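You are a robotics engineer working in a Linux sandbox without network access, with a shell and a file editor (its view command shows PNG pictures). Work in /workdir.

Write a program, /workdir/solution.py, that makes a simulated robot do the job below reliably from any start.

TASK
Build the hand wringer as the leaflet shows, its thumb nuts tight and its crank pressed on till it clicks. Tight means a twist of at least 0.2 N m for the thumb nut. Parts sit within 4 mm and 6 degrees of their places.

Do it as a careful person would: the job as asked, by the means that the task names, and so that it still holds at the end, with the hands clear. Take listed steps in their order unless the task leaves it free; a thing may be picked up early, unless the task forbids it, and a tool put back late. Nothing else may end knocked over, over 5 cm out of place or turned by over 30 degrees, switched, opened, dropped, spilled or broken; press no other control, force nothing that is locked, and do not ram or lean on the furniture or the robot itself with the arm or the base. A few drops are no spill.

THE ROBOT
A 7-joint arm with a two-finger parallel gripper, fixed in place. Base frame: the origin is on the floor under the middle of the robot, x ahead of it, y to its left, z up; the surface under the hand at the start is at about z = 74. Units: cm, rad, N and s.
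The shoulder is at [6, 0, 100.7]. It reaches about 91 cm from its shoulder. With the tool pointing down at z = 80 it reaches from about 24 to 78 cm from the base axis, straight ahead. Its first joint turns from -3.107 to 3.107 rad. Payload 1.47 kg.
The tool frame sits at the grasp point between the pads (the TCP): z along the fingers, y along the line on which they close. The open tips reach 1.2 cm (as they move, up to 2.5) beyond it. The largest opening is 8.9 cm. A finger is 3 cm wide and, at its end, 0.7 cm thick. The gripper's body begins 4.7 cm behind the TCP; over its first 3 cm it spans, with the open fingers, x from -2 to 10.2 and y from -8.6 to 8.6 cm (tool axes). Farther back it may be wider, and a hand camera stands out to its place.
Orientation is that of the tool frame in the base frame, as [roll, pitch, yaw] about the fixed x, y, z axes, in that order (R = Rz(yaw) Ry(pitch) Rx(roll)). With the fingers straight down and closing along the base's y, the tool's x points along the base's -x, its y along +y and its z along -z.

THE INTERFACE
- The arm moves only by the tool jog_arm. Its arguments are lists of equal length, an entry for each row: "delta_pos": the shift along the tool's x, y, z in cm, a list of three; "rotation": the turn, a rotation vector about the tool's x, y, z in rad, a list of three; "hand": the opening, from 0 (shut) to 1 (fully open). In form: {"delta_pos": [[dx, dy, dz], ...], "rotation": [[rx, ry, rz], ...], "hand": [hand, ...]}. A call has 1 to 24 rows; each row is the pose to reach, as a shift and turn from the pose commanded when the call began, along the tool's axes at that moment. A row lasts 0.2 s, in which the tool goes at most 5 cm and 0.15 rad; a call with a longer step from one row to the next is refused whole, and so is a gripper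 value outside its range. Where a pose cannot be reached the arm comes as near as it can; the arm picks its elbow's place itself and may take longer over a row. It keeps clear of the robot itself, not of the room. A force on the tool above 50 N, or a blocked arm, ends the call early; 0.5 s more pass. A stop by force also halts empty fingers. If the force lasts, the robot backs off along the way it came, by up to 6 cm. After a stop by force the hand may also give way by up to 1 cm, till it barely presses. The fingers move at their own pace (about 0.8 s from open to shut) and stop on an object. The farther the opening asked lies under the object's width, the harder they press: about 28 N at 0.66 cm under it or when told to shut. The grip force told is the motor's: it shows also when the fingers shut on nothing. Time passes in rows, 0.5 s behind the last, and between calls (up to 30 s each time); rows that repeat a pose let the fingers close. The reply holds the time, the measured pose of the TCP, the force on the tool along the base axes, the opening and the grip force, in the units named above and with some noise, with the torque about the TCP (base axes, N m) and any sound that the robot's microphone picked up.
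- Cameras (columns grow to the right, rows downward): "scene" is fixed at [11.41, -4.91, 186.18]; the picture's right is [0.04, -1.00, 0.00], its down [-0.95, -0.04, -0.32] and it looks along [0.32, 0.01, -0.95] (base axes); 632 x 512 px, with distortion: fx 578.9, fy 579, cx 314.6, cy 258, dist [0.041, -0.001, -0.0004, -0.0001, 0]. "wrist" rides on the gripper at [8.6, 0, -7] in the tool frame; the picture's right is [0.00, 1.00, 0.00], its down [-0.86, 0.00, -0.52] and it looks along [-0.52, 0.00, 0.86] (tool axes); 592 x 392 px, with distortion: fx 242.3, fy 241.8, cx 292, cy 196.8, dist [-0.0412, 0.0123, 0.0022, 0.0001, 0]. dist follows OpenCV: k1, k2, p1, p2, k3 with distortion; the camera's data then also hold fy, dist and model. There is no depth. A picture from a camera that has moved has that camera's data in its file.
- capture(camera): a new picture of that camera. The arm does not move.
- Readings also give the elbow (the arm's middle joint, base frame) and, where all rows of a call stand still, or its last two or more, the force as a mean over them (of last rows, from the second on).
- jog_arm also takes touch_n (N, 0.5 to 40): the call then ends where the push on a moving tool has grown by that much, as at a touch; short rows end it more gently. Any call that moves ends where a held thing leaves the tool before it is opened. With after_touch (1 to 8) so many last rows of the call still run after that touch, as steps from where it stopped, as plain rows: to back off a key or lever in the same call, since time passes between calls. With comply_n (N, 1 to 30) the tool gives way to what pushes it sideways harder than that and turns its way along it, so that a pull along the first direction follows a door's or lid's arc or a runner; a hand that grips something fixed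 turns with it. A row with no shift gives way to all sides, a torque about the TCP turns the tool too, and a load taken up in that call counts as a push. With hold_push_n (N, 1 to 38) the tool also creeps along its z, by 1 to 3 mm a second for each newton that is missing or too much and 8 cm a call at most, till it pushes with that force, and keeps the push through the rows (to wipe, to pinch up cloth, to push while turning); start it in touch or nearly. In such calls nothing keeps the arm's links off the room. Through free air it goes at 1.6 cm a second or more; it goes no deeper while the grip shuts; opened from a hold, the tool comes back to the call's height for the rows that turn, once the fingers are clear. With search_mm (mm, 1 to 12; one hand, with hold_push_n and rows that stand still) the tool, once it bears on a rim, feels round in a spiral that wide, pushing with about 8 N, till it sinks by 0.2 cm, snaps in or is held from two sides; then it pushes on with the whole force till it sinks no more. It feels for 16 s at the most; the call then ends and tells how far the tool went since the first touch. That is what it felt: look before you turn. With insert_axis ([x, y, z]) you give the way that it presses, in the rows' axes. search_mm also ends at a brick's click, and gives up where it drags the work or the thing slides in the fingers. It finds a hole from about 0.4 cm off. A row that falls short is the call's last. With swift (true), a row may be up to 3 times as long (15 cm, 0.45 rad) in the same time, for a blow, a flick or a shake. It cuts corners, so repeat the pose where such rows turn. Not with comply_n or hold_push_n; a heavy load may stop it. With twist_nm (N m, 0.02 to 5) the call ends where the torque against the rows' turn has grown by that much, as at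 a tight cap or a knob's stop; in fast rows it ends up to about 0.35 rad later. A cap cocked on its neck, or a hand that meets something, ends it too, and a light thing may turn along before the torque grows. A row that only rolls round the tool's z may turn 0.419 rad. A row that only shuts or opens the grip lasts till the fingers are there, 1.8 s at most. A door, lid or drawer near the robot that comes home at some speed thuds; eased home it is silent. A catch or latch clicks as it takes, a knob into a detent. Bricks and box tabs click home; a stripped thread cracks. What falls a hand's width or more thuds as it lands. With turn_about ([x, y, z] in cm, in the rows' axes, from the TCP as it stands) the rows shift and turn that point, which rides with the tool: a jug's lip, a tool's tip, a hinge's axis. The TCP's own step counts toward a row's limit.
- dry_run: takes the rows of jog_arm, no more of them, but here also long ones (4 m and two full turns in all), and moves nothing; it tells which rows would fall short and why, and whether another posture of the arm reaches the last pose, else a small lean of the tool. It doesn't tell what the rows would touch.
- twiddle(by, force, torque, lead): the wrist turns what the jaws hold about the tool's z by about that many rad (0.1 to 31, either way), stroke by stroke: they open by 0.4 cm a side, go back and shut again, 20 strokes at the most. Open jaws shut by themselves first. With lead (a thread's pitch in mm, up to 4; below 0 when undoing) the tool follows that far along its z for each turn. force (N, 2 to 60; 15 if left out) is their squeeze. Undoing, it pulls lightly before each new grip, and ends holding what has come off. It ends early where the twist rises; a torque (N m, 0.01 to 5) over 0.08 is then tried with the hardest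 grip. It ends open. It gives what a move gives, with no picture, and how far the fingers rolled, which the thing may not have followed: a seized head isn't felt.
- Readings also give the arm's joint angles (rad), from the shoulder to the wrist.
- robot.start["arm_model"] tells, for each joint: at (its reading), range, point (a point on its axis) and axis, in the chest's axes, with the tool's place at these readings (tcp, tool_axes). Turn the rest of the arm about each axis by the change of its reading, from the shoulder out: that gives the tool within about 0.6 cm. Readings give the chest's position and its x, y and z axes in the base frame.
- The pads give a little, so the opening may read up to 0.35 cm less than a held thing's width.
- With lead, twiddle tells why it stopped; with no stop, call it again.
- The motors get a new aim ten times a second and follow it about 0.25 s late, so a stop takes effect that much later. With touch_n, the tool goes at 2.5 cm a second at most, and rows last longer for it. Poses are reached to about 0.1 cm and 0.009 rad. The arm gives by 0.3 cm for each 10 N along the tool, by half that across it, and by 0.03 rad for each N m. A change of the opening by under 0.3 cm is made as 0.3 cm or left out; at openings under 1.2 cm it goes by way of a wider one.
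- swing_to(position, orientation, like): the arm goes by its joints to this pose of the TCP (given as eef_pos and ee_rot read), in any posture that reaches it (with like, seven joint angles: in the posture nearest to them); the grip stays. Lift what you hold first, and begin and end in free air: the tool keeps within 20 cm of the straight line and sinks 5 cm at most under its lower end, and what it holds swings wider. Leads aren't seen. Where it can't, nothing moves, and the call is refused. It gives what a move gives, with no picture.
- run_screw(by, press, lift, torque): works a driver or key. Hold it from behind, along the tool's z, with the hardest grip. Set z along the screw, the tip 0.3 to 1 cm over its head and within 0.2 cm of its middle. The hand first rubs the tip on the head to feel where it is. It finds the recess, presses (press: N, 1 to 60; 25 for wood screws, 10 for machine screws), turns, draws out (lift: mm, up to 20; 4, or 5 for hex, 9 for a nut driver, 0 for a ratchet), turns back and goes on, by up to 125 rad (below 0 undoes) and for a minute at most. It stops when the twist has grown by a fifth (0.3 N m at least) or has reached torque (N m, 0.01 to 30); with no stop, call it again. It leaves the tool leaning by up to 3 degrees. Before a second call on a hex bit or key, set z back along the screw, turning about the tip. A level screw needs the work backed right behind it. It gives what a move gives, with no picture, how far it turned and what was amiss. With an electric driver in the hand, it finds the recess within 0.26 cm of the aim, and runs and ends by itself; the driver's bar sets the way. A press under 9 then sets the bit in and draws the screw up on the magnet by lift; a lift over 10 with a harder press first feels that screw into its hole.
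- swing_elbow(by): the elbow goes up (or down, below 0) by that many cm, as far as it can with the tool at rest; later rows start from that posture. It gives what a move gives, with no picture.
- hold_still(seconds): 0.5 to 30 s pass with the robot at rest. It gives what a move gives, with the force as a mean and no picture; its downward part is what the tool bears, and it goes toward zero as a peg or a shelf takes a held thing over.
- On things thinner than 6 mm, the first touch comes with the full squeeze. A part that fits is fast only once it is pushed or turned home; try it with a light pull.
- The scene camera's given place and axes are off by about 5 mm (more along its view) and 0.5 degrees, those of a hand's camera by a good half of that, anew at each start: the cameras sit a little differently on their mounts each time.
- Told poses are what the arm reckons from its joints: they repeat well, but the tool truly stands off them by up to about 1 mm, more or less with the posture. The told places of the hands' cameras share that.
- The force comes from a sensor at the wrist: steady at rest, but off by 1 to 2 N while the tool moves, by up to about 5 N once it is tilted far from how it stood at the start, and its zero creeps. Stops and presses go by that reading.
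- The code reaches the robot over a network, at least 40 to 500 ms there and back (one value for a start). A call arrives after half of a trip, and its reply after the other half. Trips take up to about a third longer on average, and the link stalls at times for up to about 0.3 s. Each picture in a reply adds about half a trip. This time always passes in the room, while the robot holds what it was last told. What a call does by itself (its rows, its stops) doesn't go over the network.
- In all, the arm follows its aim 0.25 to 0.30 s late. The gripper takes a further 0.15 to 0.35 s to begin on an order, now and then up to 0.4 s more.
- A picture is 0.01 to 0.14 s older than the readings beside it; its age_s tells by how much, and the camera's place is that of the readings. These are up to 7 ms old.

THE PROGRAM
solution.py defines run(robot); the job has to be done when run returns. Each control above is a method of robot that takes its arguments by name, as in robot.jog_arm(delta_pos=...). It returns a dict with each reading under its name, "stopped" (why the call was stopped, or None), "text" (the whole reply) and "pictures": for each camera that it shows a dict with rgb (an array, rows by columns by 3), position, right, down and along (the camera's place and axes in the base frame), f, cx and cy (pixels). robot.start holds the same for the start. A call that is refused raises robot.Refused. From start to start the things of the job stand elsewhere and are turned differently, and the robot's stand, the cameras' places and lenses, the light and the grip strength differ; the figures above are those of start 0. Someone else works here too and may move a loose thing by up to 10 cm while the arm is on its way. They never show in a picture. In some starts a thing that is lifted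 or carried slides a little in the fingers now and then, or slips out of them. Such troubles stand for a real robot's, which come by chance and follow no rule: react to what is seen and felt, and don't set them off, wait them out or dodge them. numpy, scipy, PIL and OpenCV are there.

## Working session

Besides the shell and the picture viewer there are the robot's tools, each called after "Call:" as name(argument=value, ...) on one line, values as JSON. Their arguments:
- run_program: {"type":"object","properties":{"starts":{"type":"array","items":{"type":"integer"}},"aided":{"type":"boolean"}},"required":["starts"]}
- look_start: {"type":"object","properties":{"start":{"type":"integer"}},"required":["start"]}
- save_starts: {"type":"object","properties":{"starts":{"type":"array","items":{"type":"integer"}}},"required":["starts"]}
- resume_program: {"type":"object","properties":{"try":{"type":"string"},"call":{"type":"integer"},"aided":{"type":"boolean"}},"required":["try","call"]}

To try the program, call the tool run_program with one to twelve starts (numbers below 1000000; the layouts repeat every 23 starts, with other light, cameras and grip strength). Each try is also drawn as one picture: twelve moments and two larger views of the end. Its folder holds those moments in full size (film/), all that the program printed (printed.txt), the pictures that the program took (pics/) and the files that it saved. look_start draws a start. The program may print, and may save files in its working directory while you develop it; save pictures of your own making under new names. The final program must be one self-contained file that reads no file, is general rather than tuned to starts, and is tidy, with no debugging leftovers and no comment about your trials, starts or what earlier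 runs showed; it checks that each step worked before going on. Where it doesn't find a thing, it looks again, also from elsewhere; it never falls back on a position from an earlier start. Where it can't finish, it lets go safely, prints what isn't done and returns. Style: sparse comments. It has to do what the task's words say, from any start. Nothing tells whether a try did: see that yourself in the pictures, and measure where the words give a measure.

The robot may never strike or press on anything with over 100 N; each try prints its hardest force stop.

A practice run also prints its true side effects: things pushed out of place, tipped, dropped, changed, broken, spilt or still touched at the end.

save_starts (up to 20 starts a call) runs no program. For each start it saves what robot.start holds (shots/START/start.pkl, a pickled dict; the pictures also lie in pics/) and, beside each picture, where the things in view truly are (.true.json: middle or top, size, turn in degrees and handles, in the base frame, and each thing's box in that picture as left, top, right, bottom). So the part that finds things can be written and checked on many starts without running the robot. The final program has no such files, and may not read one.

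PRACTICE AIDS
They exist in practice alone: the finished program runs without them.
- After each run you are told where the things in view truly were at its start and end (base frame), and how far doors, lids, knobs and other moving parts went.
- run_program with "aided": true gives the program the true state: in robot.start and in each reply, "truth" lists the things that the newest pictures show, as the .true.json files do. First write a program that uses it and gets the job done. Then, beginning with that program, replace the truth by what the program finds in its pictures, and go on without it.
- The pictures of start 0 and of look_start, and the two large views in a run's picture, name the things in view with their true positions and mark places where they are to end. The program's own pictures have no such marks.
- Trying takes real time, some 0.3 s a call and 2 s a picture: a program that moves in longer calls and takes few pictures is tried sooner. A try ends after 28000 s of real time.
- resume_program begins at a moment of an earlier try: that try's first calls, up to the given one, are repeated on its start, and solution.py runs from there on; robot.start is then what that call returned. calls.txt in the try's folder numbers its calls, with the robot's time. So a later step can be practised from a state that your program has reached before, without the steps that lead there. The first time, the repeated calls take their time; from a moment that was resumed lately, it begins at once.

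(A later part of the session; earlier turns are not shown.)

```bash
cd /workdir && ls -la . src exp tmp runs | head -120 && wc -l src/*.py && cat src/a_base.py src/b_kin.py
```

```text
.:
total 64
drwxr-xr-x  9 agent agent  4096 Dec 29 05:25 .
drwxr-xr-x 22 root  root   4096 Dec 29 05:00 ..
drwxr-xr-x  2 agent agent  4096 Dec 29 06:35 exp
drwxr-xr-x  2 agent agent  4096 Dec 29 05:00 pics
drwxr-xr-x 27 agent agent  4096 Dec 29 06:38 runs
drwxr-xr-x 30 agent agent  4096 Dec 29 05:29 shots
-rw-r--r--  1 agent agent 26988 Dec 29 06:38 solution.py
drwxr-xr-x  2 agent agent  4096 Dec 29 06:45 src
drwxr-xr-x  3 agent agent  4096 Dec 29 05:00 start0
drwxr-xr-x  2 agent agent  4096 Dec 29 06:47 tmp

exp:
total 40
drwxr-xr-x 2 agent agent 4096 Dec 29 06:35 .
drwxr-xr-x 9 agent agent 4096 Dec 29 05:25 ..
-rw-r--r-- 1 agent agent 2831 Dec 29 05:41 common.py
-rw-r--r-- 1 agent agent 3228 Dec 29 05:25 e0.py
-rw-r--r-- 1 agent agent 1917 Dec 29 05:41 e1.py
-rw-r--r-- 1 agent agent  732 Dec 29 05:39 e2.py
-rw-r--r-- 1 agent agent  983 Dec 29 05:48 e3.py
-rw-r--r-- 1 agent agent  968 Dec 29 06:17 e4.py
-rw-r--r-- 1 agent agent 1132 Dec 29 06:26 e5.py
-rw-r--r-- 1 agent agent 2829 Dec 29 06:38 e6.py

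runs:
total 108
drwxr-xr-x 27 agent agent 4096 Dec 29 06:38 .
drwxr-xr-x  9 agent agent 4096 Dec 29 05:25 ..
drwxr-xr-x  3 agent agent 4096 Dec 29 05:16 002_start1
drwxr-xr-x  4 agent agent 4096 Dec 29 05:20 004_start0
drwxr-xr-x  4 agent agent 4096 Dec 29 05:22 005_start0
drwxr-xr-x  4 agent agent 4096 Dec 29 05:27 006_start0
drwxr-xr-x  4 agent agent 4096 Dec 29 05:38 008_start0
drwxr-xr-x  4 agent agent 4096 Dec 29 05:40 009_start14
drwxr-xr-x  4 agent agent 4096 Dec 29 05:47 010_start0
drwxr-xr-x  4 agent agent 4096 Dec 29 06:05 011_start0
drwxr-xr-x  3 agent agent 4096 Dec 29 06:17 012_start0
drwxr-xr-x  4 agent agent 4096 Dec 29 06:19 013_start0
drwxr-xr-x  4 agent agent 4096 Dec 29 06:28 014_start0
drwxr-xr-x  4 agent agent 4096 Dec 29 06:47 015_start92
drwxr-xr-x  4 agent agent 4096 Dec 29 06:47 015_start94
drwxr-xr-x  4 agent agent 4096 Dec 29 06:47 016_start100
drwxr-xr-x  4 agent agent 4096 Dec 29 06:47 016_start101
drwxr-xr-x  4 agent agent 4096 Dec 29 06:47 016_start103
drwxr-xr-x  4 agent agent 4096 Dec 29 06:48 016_start104
drwxr-xr-x  4 agent agent 4096 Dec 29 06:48 016_start107
drwxr-xr-x  4 agent agent 4096 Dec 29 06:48 016_start109
drwxr-xr-x  4 agent agent 4096 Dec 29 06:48 016_start113
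drwxr-xr-x  4 agent agent 4096 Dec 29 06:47 016_start93
drwxr-xr-x  4 agent agent 4096 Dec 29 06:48 016_start95
drwxr-xr-x  4 agent agent 4096 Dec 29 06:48 016_start96
drwxr-xr-x  4 agent agent 4096 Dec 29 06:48 016_start97
drwxr-xr-x  4 agent agent 4096 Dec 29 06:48 016_start99

src:
total 76
drwxr-xr-x 2 agent agent 4096 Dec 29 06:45 .
drwxr-xr-x 9 agent agent 4096 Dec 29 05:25 ..
-rw-r--r-- 1 agent agent 1543 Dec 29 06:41 a_base.py
-rw-r--r-- 1 agent agent 3145 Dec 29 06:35 b_kin.py
-rw-r--r-- 1 agent agent 4676 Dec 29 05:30 c_shape.py
-rw-r--r-- 1 agent agent 7022 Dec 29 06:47 d_kinds.py
-rw-r--r-- 1 agent agent 2126 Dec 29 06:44 e2_colour.py
-rw-r--r-- 1 agent agent 4252 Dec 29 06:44 e_view.py
-rw-r--r-- 1 agent agent 5922 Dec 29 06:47 f_fit.py
-rw-r--r-- 1 agent agent 5180 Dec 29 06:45 g_find.py
-rw-r--r-- 1 agent agent 6013 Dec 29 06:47 h_world.py
-rw-r--r-- 1 agent agent 6301 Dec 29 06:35 i_arm.py

tmp:
total 104132
drwxr-xr-x 2 agent agent     4096 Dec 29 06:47 .
drwxr-xr-x 9 agent agent     4096 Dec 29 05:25 ..
-rw-r--r-- 1 agent agent  1814435 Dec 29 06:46 a.png
-rw-r--r-- 1 agent agent  2672777 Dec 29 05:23 b.png
-rw-r--r-- 1 agent agent     1547 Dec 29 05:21 cam.py
-rw-r--r-- 1 agent agent 16617435 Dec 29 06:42 col.pkl
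-rw-r--r-- 1 agent agent     2270 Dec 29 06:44 dev.py
-rw-r--r-- 1 agent agent     8064 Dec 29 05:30 dims.py
-rw-r--r-- 1 agent agent      416 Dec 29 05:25 k.py
-rw-r--r-- 1 agent agent      669 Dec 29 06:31 k2.py
-rw-r--r-- 1 agent agent  1552018 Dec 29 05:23 l1.png
-rw-r--r-- 1 agent agent  1414469 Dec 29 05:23 l2.png
-rw-r--r-- 1 agent agent   510058 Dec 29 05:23 l3.png
-rw-r--r-- 1 agent agent      972 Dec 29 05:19 lst.py
-rw-r--r-- 1 agent agent      669 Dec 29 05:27 mont.py
-rw-r--r-- 1 agent agent     2100 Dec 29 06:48 o1.txt
-rw-r--r-- 1 agent agent     2009 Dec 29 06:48 o2.txt
-rw-r--r-- 1 agent agent  2598325 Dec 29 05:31 ov_005_027.png
-rw-r--r-- 1 agent agent  2534679 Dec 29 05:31 ov_005_029.png
-rw-r--r-- 1 agent agent  2452789 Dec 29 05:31 ov_005_032.png
-rw-r--r-- 1 agent agent  2577405 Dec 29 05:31 ov_005_034.png
-rw-r--r-- 1 agent agent  2564103 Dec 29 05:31 ov_005_036.png
-rw-r--r-- 1 agent agent  2831030 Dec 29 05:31 ov_005_042.png
-rw-r--r-- 1 agent agent  2765629 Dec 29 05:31 ov_005_044.png
-rw-r--r-- 1 agent agent  2819974 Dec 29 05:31 ov_005_047.png
-rw-r--r-- 1 agent agent  2701642 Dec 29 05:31 ov_005_049.png
-rw-r--r-- 1 agent agent  2871838 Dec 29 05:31 ov_005_051.png
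-rw-r--r-- 1 agent agent  2988112 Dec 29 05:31 ov_005_055.png
-rw-r--r-- 1 agent agent  2404731 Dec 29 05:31 ov_006_022.png
-rw-r--r-- 1 agent agent  2589666 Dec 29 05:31 ov_006_027.png
-rw-r--r-- 1 agent agent  2557355 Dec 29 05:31 ov_006_032.png
-rw-r--r-- 1 agent agent  2540880 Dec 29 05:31 ov_006_037.png
-rw-r--r-- 1 agent agent  2607908 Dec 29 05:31 ov_006_042.png
-rw-r--r-- 1 agent agent  2608406 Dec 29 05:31 ov_006_047.png
-rw-r--r-- 1 agent agent  2374327 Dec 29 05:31 ov_006_052.png
-rw-r--r-- 1 agent agent  2884052 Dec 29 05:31 ov_006_057.png
-rw-r--r-- 1 agent agent  3148617 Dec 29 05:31 ov_006_062.png
-rw-r--r-- 1 agent agent  3204429 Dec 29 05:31 ov_006_067.png
-rw-r--r-- 1 agent agent  3231264 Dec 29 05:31 ov_006_072.png
-rw-r--r-- 1 agent agent  3045094 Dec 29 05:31 ov_006_077.png
-rw-r--r-- 1 agent agent  2800363 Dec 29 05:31 ov_006_082.png
-rw-r--r-- 1 agent agent  2471308 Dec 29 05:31 ov_006_088.png
-rw-r--r-- 1 agent agent  2625701 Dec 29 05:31 ov_006_093.png
-rw-r--r-- 1 agent agent  2867439 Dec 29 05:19 sheet0.png
-rw-r--r-- 1 agent agent  2943732 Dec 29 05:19 sheet1.png
-rw-r--r-- 1 agent agent  2962496 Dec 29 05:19 sheet2.png
-rw-r--r-- 1 agent agent  2325151 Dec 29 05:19 sheet3.png
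   83 src/a_base.py
   69 src/b_kin.py
  101 src/c_shape.py
  210 src/d_kinds.py
   42 src/e2_colour.py
   89 src/e_view.py
  132 src/f_fit.py
   84 src/g_find.py
  122 src/h_world.py
  139 src/i_arm.py
 1071 total
import collections
import functools
import itertools
import math

import cv2
import numpy as np
from scipy import ndimage
from scipy.optimize import least_squares
from scipy.spatial.transform import Rotation

UP = np.array([0.0, 0.0, 1.0])
TABLE, BOARD = 74.0, 0.9
ROD_X, ROD_Y, ROD_TOP, COLLAR = 11.5, 3.0, 17.07, 15.04
OPEN = 8.88
CAMERA = np.array([8.6, 0.0, -7.0])
CAMERA_TILT = math.atan2(0.52, 0.86)


class Trouble(Exception):
    """A step did not work."""


def unit(v):
    v = np.asarray(v, float)
    return v / (np.linalg.norm(v, axis=-1, keepdims=True) + 1e-12)


def wrap(a, period=2 * math.pi):
    return (a + period / 2) % period - period / 2


def turn(w):
    return cv2.Rodrigues(np.asarray(w, float))[0]


def rotvec(R):
    return Rotation.from_matrix(R).as_rotvec()


def rx(a):
    return turn([a, 0, 0])


def ry(a):
    return turn([0, a, 0])


def rz(a):
    return turn([0, 0, a])


def pose(p=(0, 0, 0), R=None):
    T = np.eye(4)
    T[:3, 3] = p
    if R is not None:
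        T[:3, :3] = R
    return T


def inv(T):
    return pose(-T[:3, :3].T @ T[:3, 3], T[:3, :3].T)


def apply(T, X):
    return np.asarray(X, float) @ T[:3, :3].T + T[:3, 3]


def moved(T, d):
    return pose(T[:3, 3] + d, T[:3, :3])


def heading(v):
    return math.atan2(v[1], v[0])


def flat(a):
    return np.array([math.cos(a), math.sin(a), 0.0])


def downward(yaw, lean=0.0):
    """Tool axes with the camera facing `yaw` and the fingers leaning that way by `lean`."""
    return rz(yaw) @ ry(-lean) @ np.diag([-1.0, 1.0, -1.0])


class Kinematics:
    def __init__(self, start):
        m = start["arm_model"]
        chest = pose(start["chest position"], np.array(start["chest axes"]).T)
        self.at = np.array(m["at"])
        self.lo, self.hi = np.array(m["range"]).T
        self.point = apply(chest, m["point"])
        self.axis = unit(np.array(m["axis"]) @ chest[:3, :3].T)
        u, _, vt = np.linalg.svd(np.array(m["tool_axes"]).T)
        self.tool = chest @ pose(m["tcp"], u @ vt)
        self.shoulder = self.point[1]

    def forward(self, q):
        R, t = np.eye(3), np.zeros(3)
        points, axes = np.zeros((7, 3)), np.zeros((7, 3))
        for i in range(7):
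            points[i], axes[i] = R @ self.point[i] + t, R @ self.axis[i]
            R = R @ turn(self.axis[i] * (q[i] - self.at[i]))
            t = points[i] - R @ self.point[i]
        return pose(t, R) @ self.tool, points, axes

    def links(self, q):
        """The forearm and wrist as balls [x, y, z, radius]."""
        T, points, _ = self.forward(q)
        wrist = points[5] + (points[6] - points[5]) @ (np.eye(3) - np.outer(T[:3, 2], T[:3, 2]))
        X = np.vstack([np.linspace(points[3], points[5], 6), wrist])
        return np.c_[X, np.full(len(X), 6.5)]

    def descend(self, T, q, rest, margin, anyway=False):
        lo, hi = self.lo + margin, self.hi - margin
        lo[3], hi[3] = 0.68, 2.75
        pull = np.array([0.0, 0.0, 1.0, 0.0, 0.3, 0.0, 0.0])
        q = np.clip(q, lo, hi)
        for i in range(60):
            F, points, axes = self.forward(q)
            e = np.r_[(T[:3, 3] - F[:3, 3]) / 30, cv2.Rodrigues(T[:3, :3] @ F[:3, :3].T)[0].ravel()]
            if i > 12 and e @ e < 1e-7:
                return q
            J = np.vstack([np.cross(axes, F[:3, 3] - points).T / 30, axes.T])
            want = 0.5 * pull * (rest - q) * (i < 12)
            free = np.ones(7)
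            for _ in range(3):
                A = J * free
                dq = want * free + A.T @ np.linalg.solve(A @ A.T + 1e-3 * np.eye(6), e - A @ want)
                stuck = ((q <= lo) & (dq < 0)) | ((q >= hi) & (dq > 0))
                if not stuck.any():
                    break
                free[stuck] = 0
            q = np.clip(q + dq * min(1.0, 0.4 / (np.abs(dq).max() + 1e-9)), lo, hi)
        return q if anyway else None

    def solve(self, T, near=None, margin=0.3):
        """Elbow-up joint angles for a tool pose, well inside the limits; None if there are none."""
        out = heading(T[:3, 3] - self.shoulder)
        roll = wrap(out - heading(T[:3, 0]))
        seeds = [(0.0, roll)]
        if abs(roll) > 2.2:
            seeds += [(s * 0.7, s * 2.5) for s in (-1, 1)] + [(-s * 0.7, s * 2.5) for s in (-1, 1)]
        best, best_cost = None, np.inf
        for swivel, q7 in seeds:
            rest = np.array([out, 0.3, swivel, 1.6, 0.0, 1.2, q7])
            q = self.descend(T, rest.copy(), rest, margin)
            if q is not None:
                cost = abs(q[2]) + abs(q[4]) + (0 if near is None else 0.3 * np.abs(q - near).max())
                if cost < best_cost:
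                    best, best_cost = q, cost
        return best
```

```bash
cd /workdir && cat src/c_shape.py src/d_kinds.py
```

```text
class Shape:
    """A part's edges, round outlines and solids, in its own axes."""

    def __init__(self, step=0.3):
        self.step = step
        self.points, self.tangents = np.zeros((0, 3)), np.zeros((0, 3))
        self.cones, self.boxes, self.rounds = [], [], []

    def add(self, points, tangents):
        self.points = np.vstack([self.points, points])
        self.tangents = np.vstack([self.tangents, np.broadcast_to(tangents, points.shape)])

    def fractions(self, length):
        n = max(2, int(length / self.step + 0.37))
        return ((np.arange(n) + 0.7) / (n + 0.4))[:, None]

    def line(self, a, b):
        a, b = np.array(a, float), np.array(b, float)
        self.add(a + (b - a) * self.fractions(np.linalg.norm(b - a)), unit(b - a))

    def ring(self, centre, axis, radius, start=0.0, sweep=2 * math.pi, n=24):
        u, v = np.eye(3)[(axis + 1) % 3], np.eye(3)[(axis + 2) % 3]
        a = (start + sweep * (np.arange(n) + 0.5) / n)[:, None]
        self.add(centre + radius * (np.cos(a) * u + np.sin(a) * v), np.cos(a) * v - np.sin(a) * u)

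    def outline(self, corners, z):
        for a, b in zip(corners, corners[1:] + corners[:1]):
            self.line((*a, z), (*b, z))

    def prism(self, corners, lo, hi):
        self.outline(corners, lo)
        self.outline(corners, hi)
        for c in corners:
            self.line((*c, lo), (*c, hi))

    def box(self, lo, hi):
        self.boxes.append((np.array(lo, float), np.array(hi, float)))

    def rod(self, centre, axis, lo, hi, radius, end_radius=None, rings=(0, 1)):
        ends = [np.array(centre, float) + np.eye(3)[axis] * t for t in (lo, hi)]
        radii = (radius, end_radius or radius)
        f = self.fractions(hi - lo)
        self.cones.append((ends[0] + (ends[1] - ends[0]) * f, axis, radii[0] + (radii[1] - radii[0]) * f))
        self.rounds.append((np.array(centre, float), axis, lo, hi, sum(radii) / 2))
        for i in rings:
            self.ring(ends[i], axis, radii[i], n=24 if radius > 0.6 else 12)

    def edges(self, eye):
        """Points and tangents of all edges, with the outlines of round solids as seen from `eye`."""
        points, tangents = [self.points], [self.tangents]
        for spine, axis, radius in self.cones:
            a = np.eye(3)[axis]
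            d = (eye - spine[0]) * (1 - a)
            s = np.minimum(radius / (np.linalg.norm(d) + 1e-9), 1.0)
            d = unit(d)
            side = np.cross(a, d)
            for sign in (-1, 1):
                points.append(spine + radius * (s * d + sign * np.sqrt(1 - s * s) * side))
                tangents.append(np.broadcast_to(a, spine.shape))
        return np.vstack(points), np.vstack(tangents)

    def entry(self, X, D, grow=0.0):
        """The least t >= 0 at which each ray X + t D is inside a solid; inf if it never is."""
        D = np.where(np.abs(D) < 1e-9, 1e-9, D)
        X = np.broadcast_to(X, D.shape)
        best = np.full(len(D), np.inf)
        for lo, hi in self.boxes:
            g = np.maximum(grow, (lo - hi) * 0.45)
            a, b = (lo - g - X) / D, (hi + g - X) / D
            near, far = np.maximum(np.minimum(a, b).max(1), 0), np.maximum(a, b).min(1)
            best = np.where(near < far, np.minimum(best, near), best)
        for centre, axis, lo, hi, radius in self.rounds:
            Y = X - centre
            i, j = (axis + 1) % 3, (axis + 2) % 3
            A = D[:, i] ** 2 + D[:, j] ** 2
            B = D[:, i] * Y[:, i] + D[:, j] * Y[:, j]
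            root = np.sqrt(np.maximum(B * B - A * (Y[:, i] ** 2 + Y[:, j] ** 2 - (radius + grow) ** 2), 0))
            a, b = (lo - grow - Y[:, axis]) / D[:, axis], (hi + grow - Y[:, axis]) / D[:, axis]
            near = np.maximum(np.maximum(np.minimum(a, b), (-B - root) / A), 0)
            far = np.minimum(np.maximum(a, b), (-B + root) / A)
            best = np.where(near < far, np.minimum(best, near), best)
        return best

    def distance(self, X):
        """Distance of points from the solids, negative inside."""
        best = np.full(len(X), np.inf)
        for lo, hi in self.boxes:
            d = np.maximum(lo - X, X - hi)
            best = np.minimum(best, np.linalg.norm(np.maximum(d, 0), axis=1) + np.minimum(d.max(1), 0))
        for centre, axis, lo, hi, radius in self.rounds:
            Y = X - centre
            a = np.maximum(lo - Y[:, axis], Y[:, axis] - hi)
            r = np.hypot(Y[:, (axis + 1) % 3], Y[:, (axis + 2) % 3]) - radius
            best = np.minimum(best, np.hypot(np.maximum(a, 0), np.maximum(r, 0)) + np.minimum(np.maximum(a, r), 0))
        return best


def rectangle(x, y):
    return [(-x, -y), (x, -y), (x, y), (-x, y)]


class Kind(Shape):
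    """A kind of part: its shape, colours, ways of lying, like turns and places to grip."""

    def __init__(self, name, count, colours, step, axis=None):
        super().__init__(step)
        self.name, self.count, self.colours, self.axis = name, count, colours.split(), axis
        self.rests, self.twins, self.grips = [np.eye(3)], [np.eye(3), rz(math.pi)], []

    def hull(self):
        points = [np.array(list(itertools.product(*zip(lo, hi)))) for lo, hi in self.boxes]
        rims = Shape()
        for centre, axis, lo, hi, radius in self.rounds:
            for t in (lo, hi):
                rims.ring(centre + np.eye(3)[axis] * t, axis, radius, start=-math.pi / 16, n=16)
        return np.vstack(points + [rims.points])

    def middle(self):
        return (self.hull.min(0) + self.hull.max(0)) / 2

    def radius(self):
        return np.linalg.norm(self.hull - self.middle, axis=1).max()

    def skin(self):
        return np.vstack([self.hull, self.edges(np.array([70.0, 80.0, 90.0]))[0][::3]])

    def marrow(self):
        X = self.middle + np.ptp(self.hull, axis=0) * (np.random.default_rng(0).random((1500, 3)) - 0.5)
        return X[self.distance(X) < -0.18][:120]

    def resting(self, R, xy, level):
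        """The pose with axes R whose middle is over xy and whose lowest point is at `level`."""
        return pose([*(np.asarray(xy[:2]) - (R @ self.middle)[:2]), level - (self.hull @ R[2]).min()], R)


def make_bed():
    k = Kind("bed", 1, "green", 0.6)
    k.box((-14.5, -6.5, 0), (14.5, 6.5, 2.1))
    k.outline(rectangle(14.41, 6.44), 2.1)
    k.outline(rectangle(9.39, 3.18), 2.43)
    k.outline(rectangle(9.09, 2.94), 2.43)
    for x, y in rectangle(ROD_X, ROD_Y):
        k.rod((x, y, 0), 2, 2.1, ROD_TOP, 0.4, rings=(1,))
    return k


def make_pan():
    k = Kind("drip pan", 1, "pale", 0.5)
    k.box((-8.98, -2.82, 0), (8.98, 2.82, 1.6))
    k.outline(rectangle(8.96, 2.85), 0)
    k.outline(rectangle(8.96, 2.85), 1.6)
    k.outline(rectangle(8.74, 2.63), 1.6)
    return k


def make_block(name, colour, height, grooves):
    k = Kind(name, 2, colour, 0.3)
    k.box((-1.1, -4.15, 0), (1.1, 4.15, height))
    k.prism(rectangle(1.1, 4.18), 0, height)
    for z, side in itertools.product((0, height), (-1, 1)):
        k.ring((0, side * ROD_Y, z), 2, 0.48, n=12)
        if z in grooves:
            k.line((-1.1, side * 0.56, z), (1.1, side * 0.56, z))
    for z, x in itertools.product(grooves, (-1.1, 1.1)):
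        k.ring((x, 0, z), 0, 0.56, math.pi * (z > 0), math.pi, n=6)
    k.rests += [ry(math.pi / 2), rx(math.pi / 2)]
    return k


def make_pedestal():
    k = make_block("pedestal block", "green", 5.0, [5.0])
    k.rests.append(ry(math.pi))
    return k


def make_wood():
    k = make_block("wooden block", "brown", 4.05, [0, 4.05])
    k.twins += [rx(math.pi), ry(math.pi)]
    return k


def make_pressure():
    k = make_block("pressure block", "red", 1.78, [0])
    k.box((-1.0, -1.27, 1.0), (1.0, 1.27, 3.6))
    k.prism(rectangle(1.0, 1.25), 1.78, 3.6)
    return k


def make_roller(name, colour, end):
    k = Kind(name, 1, colour, 0.5, axis=0)
    k.rod((0, 0, 0), 0, -9.9, 9.9, 2.0)
    k.rod((0, 0, 0), 0, -10.25, 10.25, 0.88)
    k.rod((0, 0, 0), 0, -12.95, end, 0.5)
    return k


def make_drive():
    k = make_roller("drive roller", "pale", 16.38)
    k.rod((0, 0, 0), 0, 14.24, COLLAR, 0.89)
    k.twins = [np.eye(3)]
    return k


def make_idle():
    return make_roller("idle roller", "tan", 12.95)


def make_bridge():
    k = Kind("bridge", 1, "red", 0.4)
    half = [(10.4, -1.5), (10.4, -4.18), (12.6, -4.18), (12.6, 4.18), (10.4, 4.18), (10.4, 1.5)]
    k.prism(half + [(-x, -y) for x, y in half], 0, 0.75)
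    k.prism(rectangle(7.47, 0.68), 0.75, 2.55)
    k.box((-12.6, -1.5, 0), (12.6, 1.5, 0.8))
    k.box((10.4, -4.2, 0), (12.6, 4.2, 0.8))
    k.box((-12.6, -4.2, 0), (-10.4, 4.2, 0.8))
    k.box((-7.5, -0.7, 0), (7.5, 0.7, 2.6))
    for x, y in rectangle(ROD_X, ROD_Y):
        k.ring((x, y, 0.75), 2, 0.49, n=12)
    return k


def make_spring():
    k = Kind("spring", 4, "black", 0.2, axis=2)
    k.rod((0, 0, 0), 2, 0, 2.4, 0.72)
    k.rests.append(ry(math.pi / 2))
    k.twins = [np.eye(3), rx(math.pi)]
    return k


def make_nut():
    k = Kind("thumb nut", 4, "brass", 0.2, axis=2)
    k.rod((0, 0, 0), 2, 0.54, 1.6, 1.29)
    k.rod((0, 0, 0), 2, 0, 0.54, 0.75, rings=(0,))
    for z in (0, 1.6):
        k.ring((0, 0, z), 2, 0.42, n=12)
    k.rests += [ry(math.pi / 2), ry(math.pi)]
    k.twins = [np.eye(3)]
    return k


def make_crank():
    k = Kind("crank", 1, "red brown", 0.25)
    k.rod((0, 0, 0), 0, 0, 1.82, 1.07)
    k.ring((0, 0, 0), 0, 0.6, n=12)
    k.box((0.85, -0.9, -4.52), (1.61, 0.9, 0))
    for x, y in itertools.product((0.85, 1.61), (-0.9, 0.9)):
        k.line((x, y, -0.8), (x, y, -4.52))
    k.rod((0, 0, -4.52), 0, 0.85, 1.61, 0.9)
    k.rod((0, 0, -4.52), 0, 1.8, 6.0, 0.83, 1.03, rings=())
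    k.rod((0, 0, -4.52), 0, 6.0, 6.43, 0.75, rings=(1,))
    k.rests = [rx(math.pi / 2), rx(-math.pi / 2)]
    k.twins = [np.eye(3)]
    return k


def make_leaflet():
    k = Kind("leaflet", 1, "pale", 0.8)
    k.box((0, -21, 0), (0.4, 21, 29.7))
    k.line((0, -21, 0.2), (0, 21, 0.2))
    for y in (-21, 21):
        k.line((0, y, 0), (0, y, 14))
    k.rests = [ry(math.pi / 6)]
    k.twins = [np.eye(3)]
    return k


def make_board(name, half_width, pegs):
    k = Kind(name, 1, "wood", 0.8)
    k.box((-17, -half_width, 0), (17, half_width, BOARD))
    k.outline(rectangle(17, half_width), BOARD)
    for y in pegs:
        k.rod((2.5, y, 0), 2, BOARD, BOARD + 1.0, 0.25, rings=(1,))
        k.twins = [np.eye(3)]
    return k


BED, PAN, BRIDGE, CRANK, LEAFLET = make_bed(), make_pan(), make_bridge(), make_crank(), make_leaflet()
PEDESTAL, WOOD, PRESSURE = make_pedestal(), make_wood(), make_pressure()
DRIVE, IDLE, SPRING, NUT = make_drive(), make_idle(), make_spring(), make_nut()
BOARDS = [make_board("roller board", 15, ()), make_board("parts board", 13, (-8.7, -2.9, 2.9, 8.7))]
SCENERY = [LEAFLET] + BOARDS
PARTS = [BRIDGE, DRIVE, IDLE, PAN, PEDESTAL, WOOD, PRESSURE, CRANK, NUT, SPRING]


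class Thing:
    def __init__(self, kind, T):
        self.kind, self.T = kind, T
        self.score, self.evidence, self.seat = 0.0, 0.0, None

    @property
    def middle(self):
        return apply(self.T, self.kind.middle)

    def distance(self, X):
        return self.kind.distance(apply(inv(self.T), X))

    def entry(self, X, D, grow=0.0):
        back = inv(self.T)
        return self.kind.entry(apply(back, X), D @ back[:3, :3].T, grow)

    def clashes(self, other):
        if np.linalg.norm(self.middle - other.middle) > self.kind.radius + other.kind.radius:
            return False
        return any(b.distance(apply(a.T, a.kind.marrow)).min() < -0.15 for a, b in ((self, other), (other, self)))
```

```bash
cd /workdir && cat src/e_view.py src/e2_colour.py src/f_fit.py
```

```text
class View:
    """A picture with its camera. `mount` corrects the told place of the camera."""

    def __init__(self, picture, mount, shift):
        self.rgb = np.asarray(picture["rgb"], np.float32)
        u, _, vt = np.linalg.svd(np.array([picture["right"], picture["down"], picture["along"]], float).T)
        self.told = pose(np.asarray(picture["position"], float) - shift, u @ vt)
        self.K = np.array([[picture["f"], 0, picture["cx"]], [0, picture.get("fy", picture["f"]), picture["cy"]],
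                           [0, 0, 1.0]])
        self.dist = np.array(picture.get("dist", np.zeros(5)), float)
        self.mount = mount
        self.height, self.width = self.rgb.shape[:2]
        self.free = np.ones((self.height, self.width), bool)
        self.colours = None

    @property
    def T(self):
        return self.told @ self.mount

    @property
    def eye(self):
        return self.T[:3, 3]

    def hide(self, balls):
        """Leaves out what lies behind these balls."""
        Q = apply(inv(self.T), balls[:, :3])
        ahead = Q[:, 2] > 1.5
        Q, radii = Q[ahead], balls[ahead, 3]
        mask = np.ones(self.free.shape, np.uint8)
        for centre, radius in zip(self.pixels(Q), (radii + 0.15) * self.K[0, 0] / Q[:, 2] + 1):
            cv2.circle(mask, tuple(np.rint(centre).astype(int).tolist()), int(radius), 0, -1)
        self.free &= cv2.morphologyEx(mask, cv2.MORPH_OPEN, np.ones((9, 9), np.uint8)) > 0

    def pixels(self, Q):
        z = np.maximum(Q[..., 2], 1e-3)
        x, y = np.clip(Q[..., 0] / z, -2, 2), np.clip(Q[..., 1] / z, -2, 2)
        k1, k2, p1, p2, k3 = self.dist
        r2 = x * x + y * y
        f = 1 + r2 * (k1 + r2 * (k2 + r2 * k3))
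        u = x * f + 2 * p1 * x * y + p2 * (r2 + 2 * x * x)
        v = y * f + p1 * (r2 + 2 * y * y) + 2 * p2 * x * y
        return np.stack([u * self.K[0, 0] + self.K[0, 2], v * self.K[1, 1] + self.K[1, 2]], -1)

    def project(self, X):
        return self.pixels(apply(inv(self.T), X))

    def rays(self, uv):
        xy = cv2.undistortPoints(np.asarray(uv, float).reshape(-1, 1, 2), self.K, self.dist).reshape(-1, 2)
        return np.c_[xy, np.ones(len(xy))] @ self.T[:3, :3].T

    def on_level(self, uv, z):
        d, eye = self.rays(uv), self.T[:3, 3]
        return eye + d * ((z - eye[2]) / np.minimum(d[:, 2:], -1e-3))

    def inside(self, uv, border=4):
        ok = ((uv[..., 0] >= border) & (uv[..., 0] < self.width - border)
              & (uv[..., 1] >= border) & (uv[..., 1] < self.height - border))
        return ok & self.at(self.free, uv)

    def grid(self, step, lo=(0, 0), hi=(1e4, 1e4)):
        """The free pixels of a window, at every `step`."""
        lo, hi = np.maximum(lo, 0), np.minimum(hi, (self.width, self.height))
        uv = np.stack(np.meshgrid(*(np.arange(a, b, step) for a, b in zip(lo, hi))), -1).reshape(-1, 2)
        return uv[self.inside(uv)]

    def at(self, image, uv):
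        return image[np.clip(np.rint(uv[..., 1]), 0, self.height - 1).astype(int),
                     np.clip(np.rint(uv[..., 0]), 0, self.width - 1).astype(int)]

    def nearest_edges(self, uv, normal, reach):
        """Offset along each normal to the best edge within `reach` pixels, and that edge's strength."""
        n = int(2 * reach) + 4
        s = np.arange(-n, n + 1) * 0.5
        along = normal[:, ::-1] * [1, -1]
        profile = 0
        for t in (-1.0, 0.0, 1.0):
            m = ((uv + t * along)[:, None] + s[:, None] * normal[:, None]).astype(np.float32)
            profile = profile + cv2.remap(self.rgb, m, None, cv2.INTER_CUBIC, borderMode=cv2.BORDER_REPLICATE) / 3
        a, b = profile[:, 3:], profile[:, :-3]
        g = np.linalg.norm(a - b, axis=2) / np.sqrt((a + b).mean(2).clip(0) / 200 + 0.15)
        s = (s[3:] + s[:-3])[1:-1] / 2
        left, mid, right = g[:, :-2], g[:, 1:-1], g[:, 2:]
        merit = np.where((mid >= left) & (mid > right), mid / (mid + 25), 0) * np.exp(-(s / reach) ** 2)
        rows, k = np.arange(len(uv)), merit.argmax(1)
        left, mid, right = left[rows, k], mid[rows, k], right[rows, k]
        fine = 0.25 * (right - left) / np.maximum(2 * mid - left - right, 1e-3)
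        return s[k] + np.clip(fine, -0.25, 0.25), mid * (merit[rows, k] > 0)


COLOURS = ("green", "red", "brown", "brass", "tan", "wood", "black", "pale")


def table_tone(views):
    """The logarithm of the grey table's colour, against which all colours are judged."""
    samples = []
    for view in views:
        uv = view.grid(5)
        out = np.linalg.norm(view.on_level(uv, TABLE)[:, :2], axis=1)
        samples.append(view.at(view.rgb, uv[(out > 38) & (out < 65)]))
    light = np.log(np.vstack(samples) + 4)
    light = light[light[:, 1] > np.percentile(light[:, 1], 60) - 0.6]
    hue, mode = -np.diff(light, axis=1), np.array([-0.03, 0.0])
    for spread in (0.15, 0.1, 0.05, 0.03, 0.03):
        weight = np.exp(-((hue - mode) ** 2).sum(1) / (2 * spread ** 2))
        mode = weight @ hue / weight.sum()
    return np.median(light[weight > 0.5], axis=0)


def colour_maps(rgb, tone):
    """How well each pixel suits each of COLOURS, from 0 to 1."""
    def ramp(x, lo, hi):
        return np.clip((x - lo) / (hi - lo), 0, 1)

    light = np.log(cv2.GaussianBlur(rgb, (0, 0), 0.6) + 4) - tone.astype(np.float32)
    a, b, v = light[..., 0] - light[..., 1], light[..., 1] - light[..., 2], light.mean(2)
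    glare = ramp(v, 0.25, 0.4) * ramp(a, 0.12, 0.06)
    brass = ramp(b - a, 0.27, 0.4) * ramp(a, 0.0, 0.12)
    green = ramp(0.5 * b - a, 0.02, 0.1) * ramp(b, 0.0, 0.05) * (1 - brass) * (1 - glare)
    red = np.maximum(ramp(a - 2 * b, 0.05, 0.2), ramp(a, 0.55, 0.7)) * ramp(a, 0.12, 0.25)
    brown = ramp(a - 0.6 * b, 0.09, 0.15) * (1 - 0.8 * red) * ramp(v, -0.1, -0.3) * ramp(a, 0.15, 0.25)
    tan = ramp(b - a, 0.1, 0.15) * ramp(b - a, 0.38, 0.28) * ramp(a, 0.04, 0.1)
    wood = ramp(a + b, 0.2, 0.3) * ramp(np.abs(b - a - 0.05), 0.16, 0.1) * ramp(v, -1.4, -0.9)
    black = ramp(v, -0.55, -1.0) * ramp(np.abs(a) + np.abs(b), 0.6, 0.4) * (1 - 0.7 * green) * (1 - brown)
    pale = ramp(np.abs(a) + np.abs(b), 0.32, 0.22) * ramp(v, -1.1, -0.7) * (1 - green)
    return np.dstack([green, red, brown, np.maximum(brass, 0.7 * glare), tan, wood, black, pale])


def tint(maps, kind):
    return np.minimum(sum(maps[..., COLOURS.index(c)].astype(np.float32) for c in kind.colours), 1)


def in_front(view, thing, others):
    """Those of the others that may hide some of the thing."""
    ray = thing.middle - view.eye
    found = []
    for other in others:
        d = other.middle - view.eye
        f = np.clip(d @ ray / (ray @ ray), 0, 1)
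        if other is not thing and np.linalg.norm(d - f * ray) < other.kind.radius + thing.kind.radius:
            found.append(other)
    return found


def match(view, thing, others, reach):
    """Pairs the thing's visible edge points with edges in the picture."""
    points, tangents = thing.kind.edges(apply(inv(thing.T), view.eye))
    X, tangents = apply(thing.T, points), tangents @ thing.T[:3, :3].T
    Q = apply(inv(view.T), X)
    keep = np.flatnonzero(view.inside(view.pixels(Q)) & (Q[:, 2] > 2))
    for other in [thing] + in_front(view, thing, others):
        if len(keep):
            keep = keep[other.entry(X[keep], view.eye - X[keep], -0.06 if other is thing else 0.0) > 1]
    if len(keep) < 6:
        return None
    X, Q = X[keep], Q[keep]
    uv = view.pixels(Q)
    normal = unit(view.project(X + 0.05 * tangents[keep]) - uv)[:, ::-1] * [1, -1]
    offset, strength = view.nearest_edges(uv, normal, reach)
    slope = np.c_[normal, -(normal * Q[:, :2]).sum(1) / Q[:, 2]] * (view.K[0, 0] / Q[:, 2:])
    weight = 4 * (strength / (strength + 25)) ** 2 / (1 + (offset / (0.35 * reach)) ** 2) ** 2
    world_slope = slope @ view.T[:3, :3].T
    return Match(np.c_[world_slope, np.cross(X - thing.middle, world_slope)], -np.c_[slope, np.cross(Q, slope)],
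                 offset, strength, weight)


Match = collections.namedtuple("Match", "by_thing by_camera offset strength weight")


def firmness(shift, tilt, height=None, spin=None):
    """How firmly a pose is kept, from the spreads that it may have."""
    return np.diag(1 / np.array([shift, shift, height or shift, tilt, tilt, spin or tilt]) ** 2)


def anchor(thing, home, firm):
    """Normal equations that draw a thing towards the pose `home`."""
    error = np.r_[apply(home, thing.kind.middle) - thing.middle, rotvec(home[:3, :3] @ thing.T[:3, :3].T)]
    A = firm.copy()
    if thing.kind.axis is not None:
        A[3:, 3:] += 1e7 * np.outer(thing.T[:3, thing.kind.axis], thing.T[:3, thing.kind.axis])
    return A, firm @ error


def nudge(thing, x):
    middle, R = thing.middle + x[:3], turn(x[3:]) @ thing.T[:3, :3]
    thing.T = pose(middle - R @ thing.kind.middle, R)


def refine(thing, views, others, firm, reaches=(4, 3, 2, 1.5, 1.5)):
    home = thing.T
    for reach in reaches:
        A, b = anchor(thing, home, firm)
        for view in views:
            m = match(view, thing, others, reach)
            if m:
                A += m.by_thing.T @ (m.by_thing * m.weight[:, None])
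                b += m.by_thing.T @ (m.weight * m.offset)
        nudge(thing, np.linalg.solve(A, b))


def calibrate(things, views, others, mount):
    """Fits the camera's place on the hand together with the poses of level things."""
    homes = [t.T for t in things]
    for reach in (5, 4, 3, 2, 2, 1.5, 1.5):
        A, b = np.zeros((6 + 6 * len(things),) * 2), np.zeros(6 + 6 * len(things))
        A[:6, :6] = firmness(0.5, 0.01)
        b[:6] = -A[:6, :6] @ np.r_[mount[:3, 3], rotvec(mount[:3, :3])]
        for i, (thing, home) in enumerate(zip(things, homes)):
            own = np.arange(6) + 6 + 6 * i
            both = np.r_[:6, own]
            A[np.ix_(own, own)], b[own] = anchor(thing, home, firmness(1.0, 1e-4, spin=0.1))
            for view in views:
                m = match(view, thing, others, reach)
                if m:
                    J = np.c_[m.by_camera, m.by_thing]
                    A[np.ix_(both, both)] += J.T @ (J * m.weight[:, None])
                    b[both] += J.T @ (m.weight * m.offset)
        x = np.linalg.solve(A, b).reshape(-1, 6)
        mount[:] = mount @ pose(x[0, :3], turn(x[0, 3:]))
        for thing, step in zip(things, x[1:]):
            nudge(thing, step)


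def overlap(view, thing, others):
    """Pixel sums: the thing's colour inside its outline, the outline's area, and its colour in a rim around."""
    Q = apply(inv(view.T) @ thing.T, thing.kind.hull)
    uv = view.pixels(Q[Q[:, 2] > 1])
    if len(uv) == 0:
        return np.zeros(4)
    lo, hi = uv.min(0) - 8, uv.max(0) + 8
    step = max(1.0, math.sqrt(np.prod(np.minimum(hi - lo, 500)) / 1200))
    uv = view.grid(step, lo, hi)
    if len(uv) == 0:
        return np.zeros(4)
    rays = view.rays(uv)
    near, inner = thing.entry(view.eye, rays, 0.4), thing.entry(view.eye, rays)
    depth, body = np.where(np.isfinite(inner), inner, near), np.isfinite(inner)
    rim = np.isfinite(near) & ~body
    for other in in_front(view, thing, others):
        hit = other.entry(view.eye, rays, 0.05)
        body &= hit > depth - 0.2
        rim &= (hit > depth - 0.2) if set(other.kind.colours).isdisjoint(thing.kind.colours) else np.isinf(hit)
    colour = tint(view.at(view.colours, uv), thing.kind)
    return step ** 2 * np.array([colour[body].sum(), body.sum(), colour[rim].sum(), rim.sum()])


def judge(thing, views, others):
    """Scores how well edges and colours bear the thing out; False if too little of it is in view."""
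    hits, count, sums = 0.0, 0, np.zeros(4)
    for view in views:
        m = match(view, thing, others, 1.5)
        if m:
            hits += (m.strength ** 2 / (m.strength ** 2 + 100) * np.exp(-(m.offset / 0.9) ** 2)).sum()
            count += len(m.offset)
            sums += overlap(view, thing, others)
    if count < 0.25 * len(thing.kind.points):
        return False
    inside, around = sums[0] / (sums[1] + 1), sums[2] / (sums[3] + 1)
    colour = math.sqrt(inside) * (1 if thing.kind.colours == ["pale"] else 1 - 0.7 * around)
    thing.score, thing.evidence = hits / count * colour, (hits - 0.2 * count) * thing.kind.step * colour
    thing.parts = (hits / count, inside, around, count)
    return True
```

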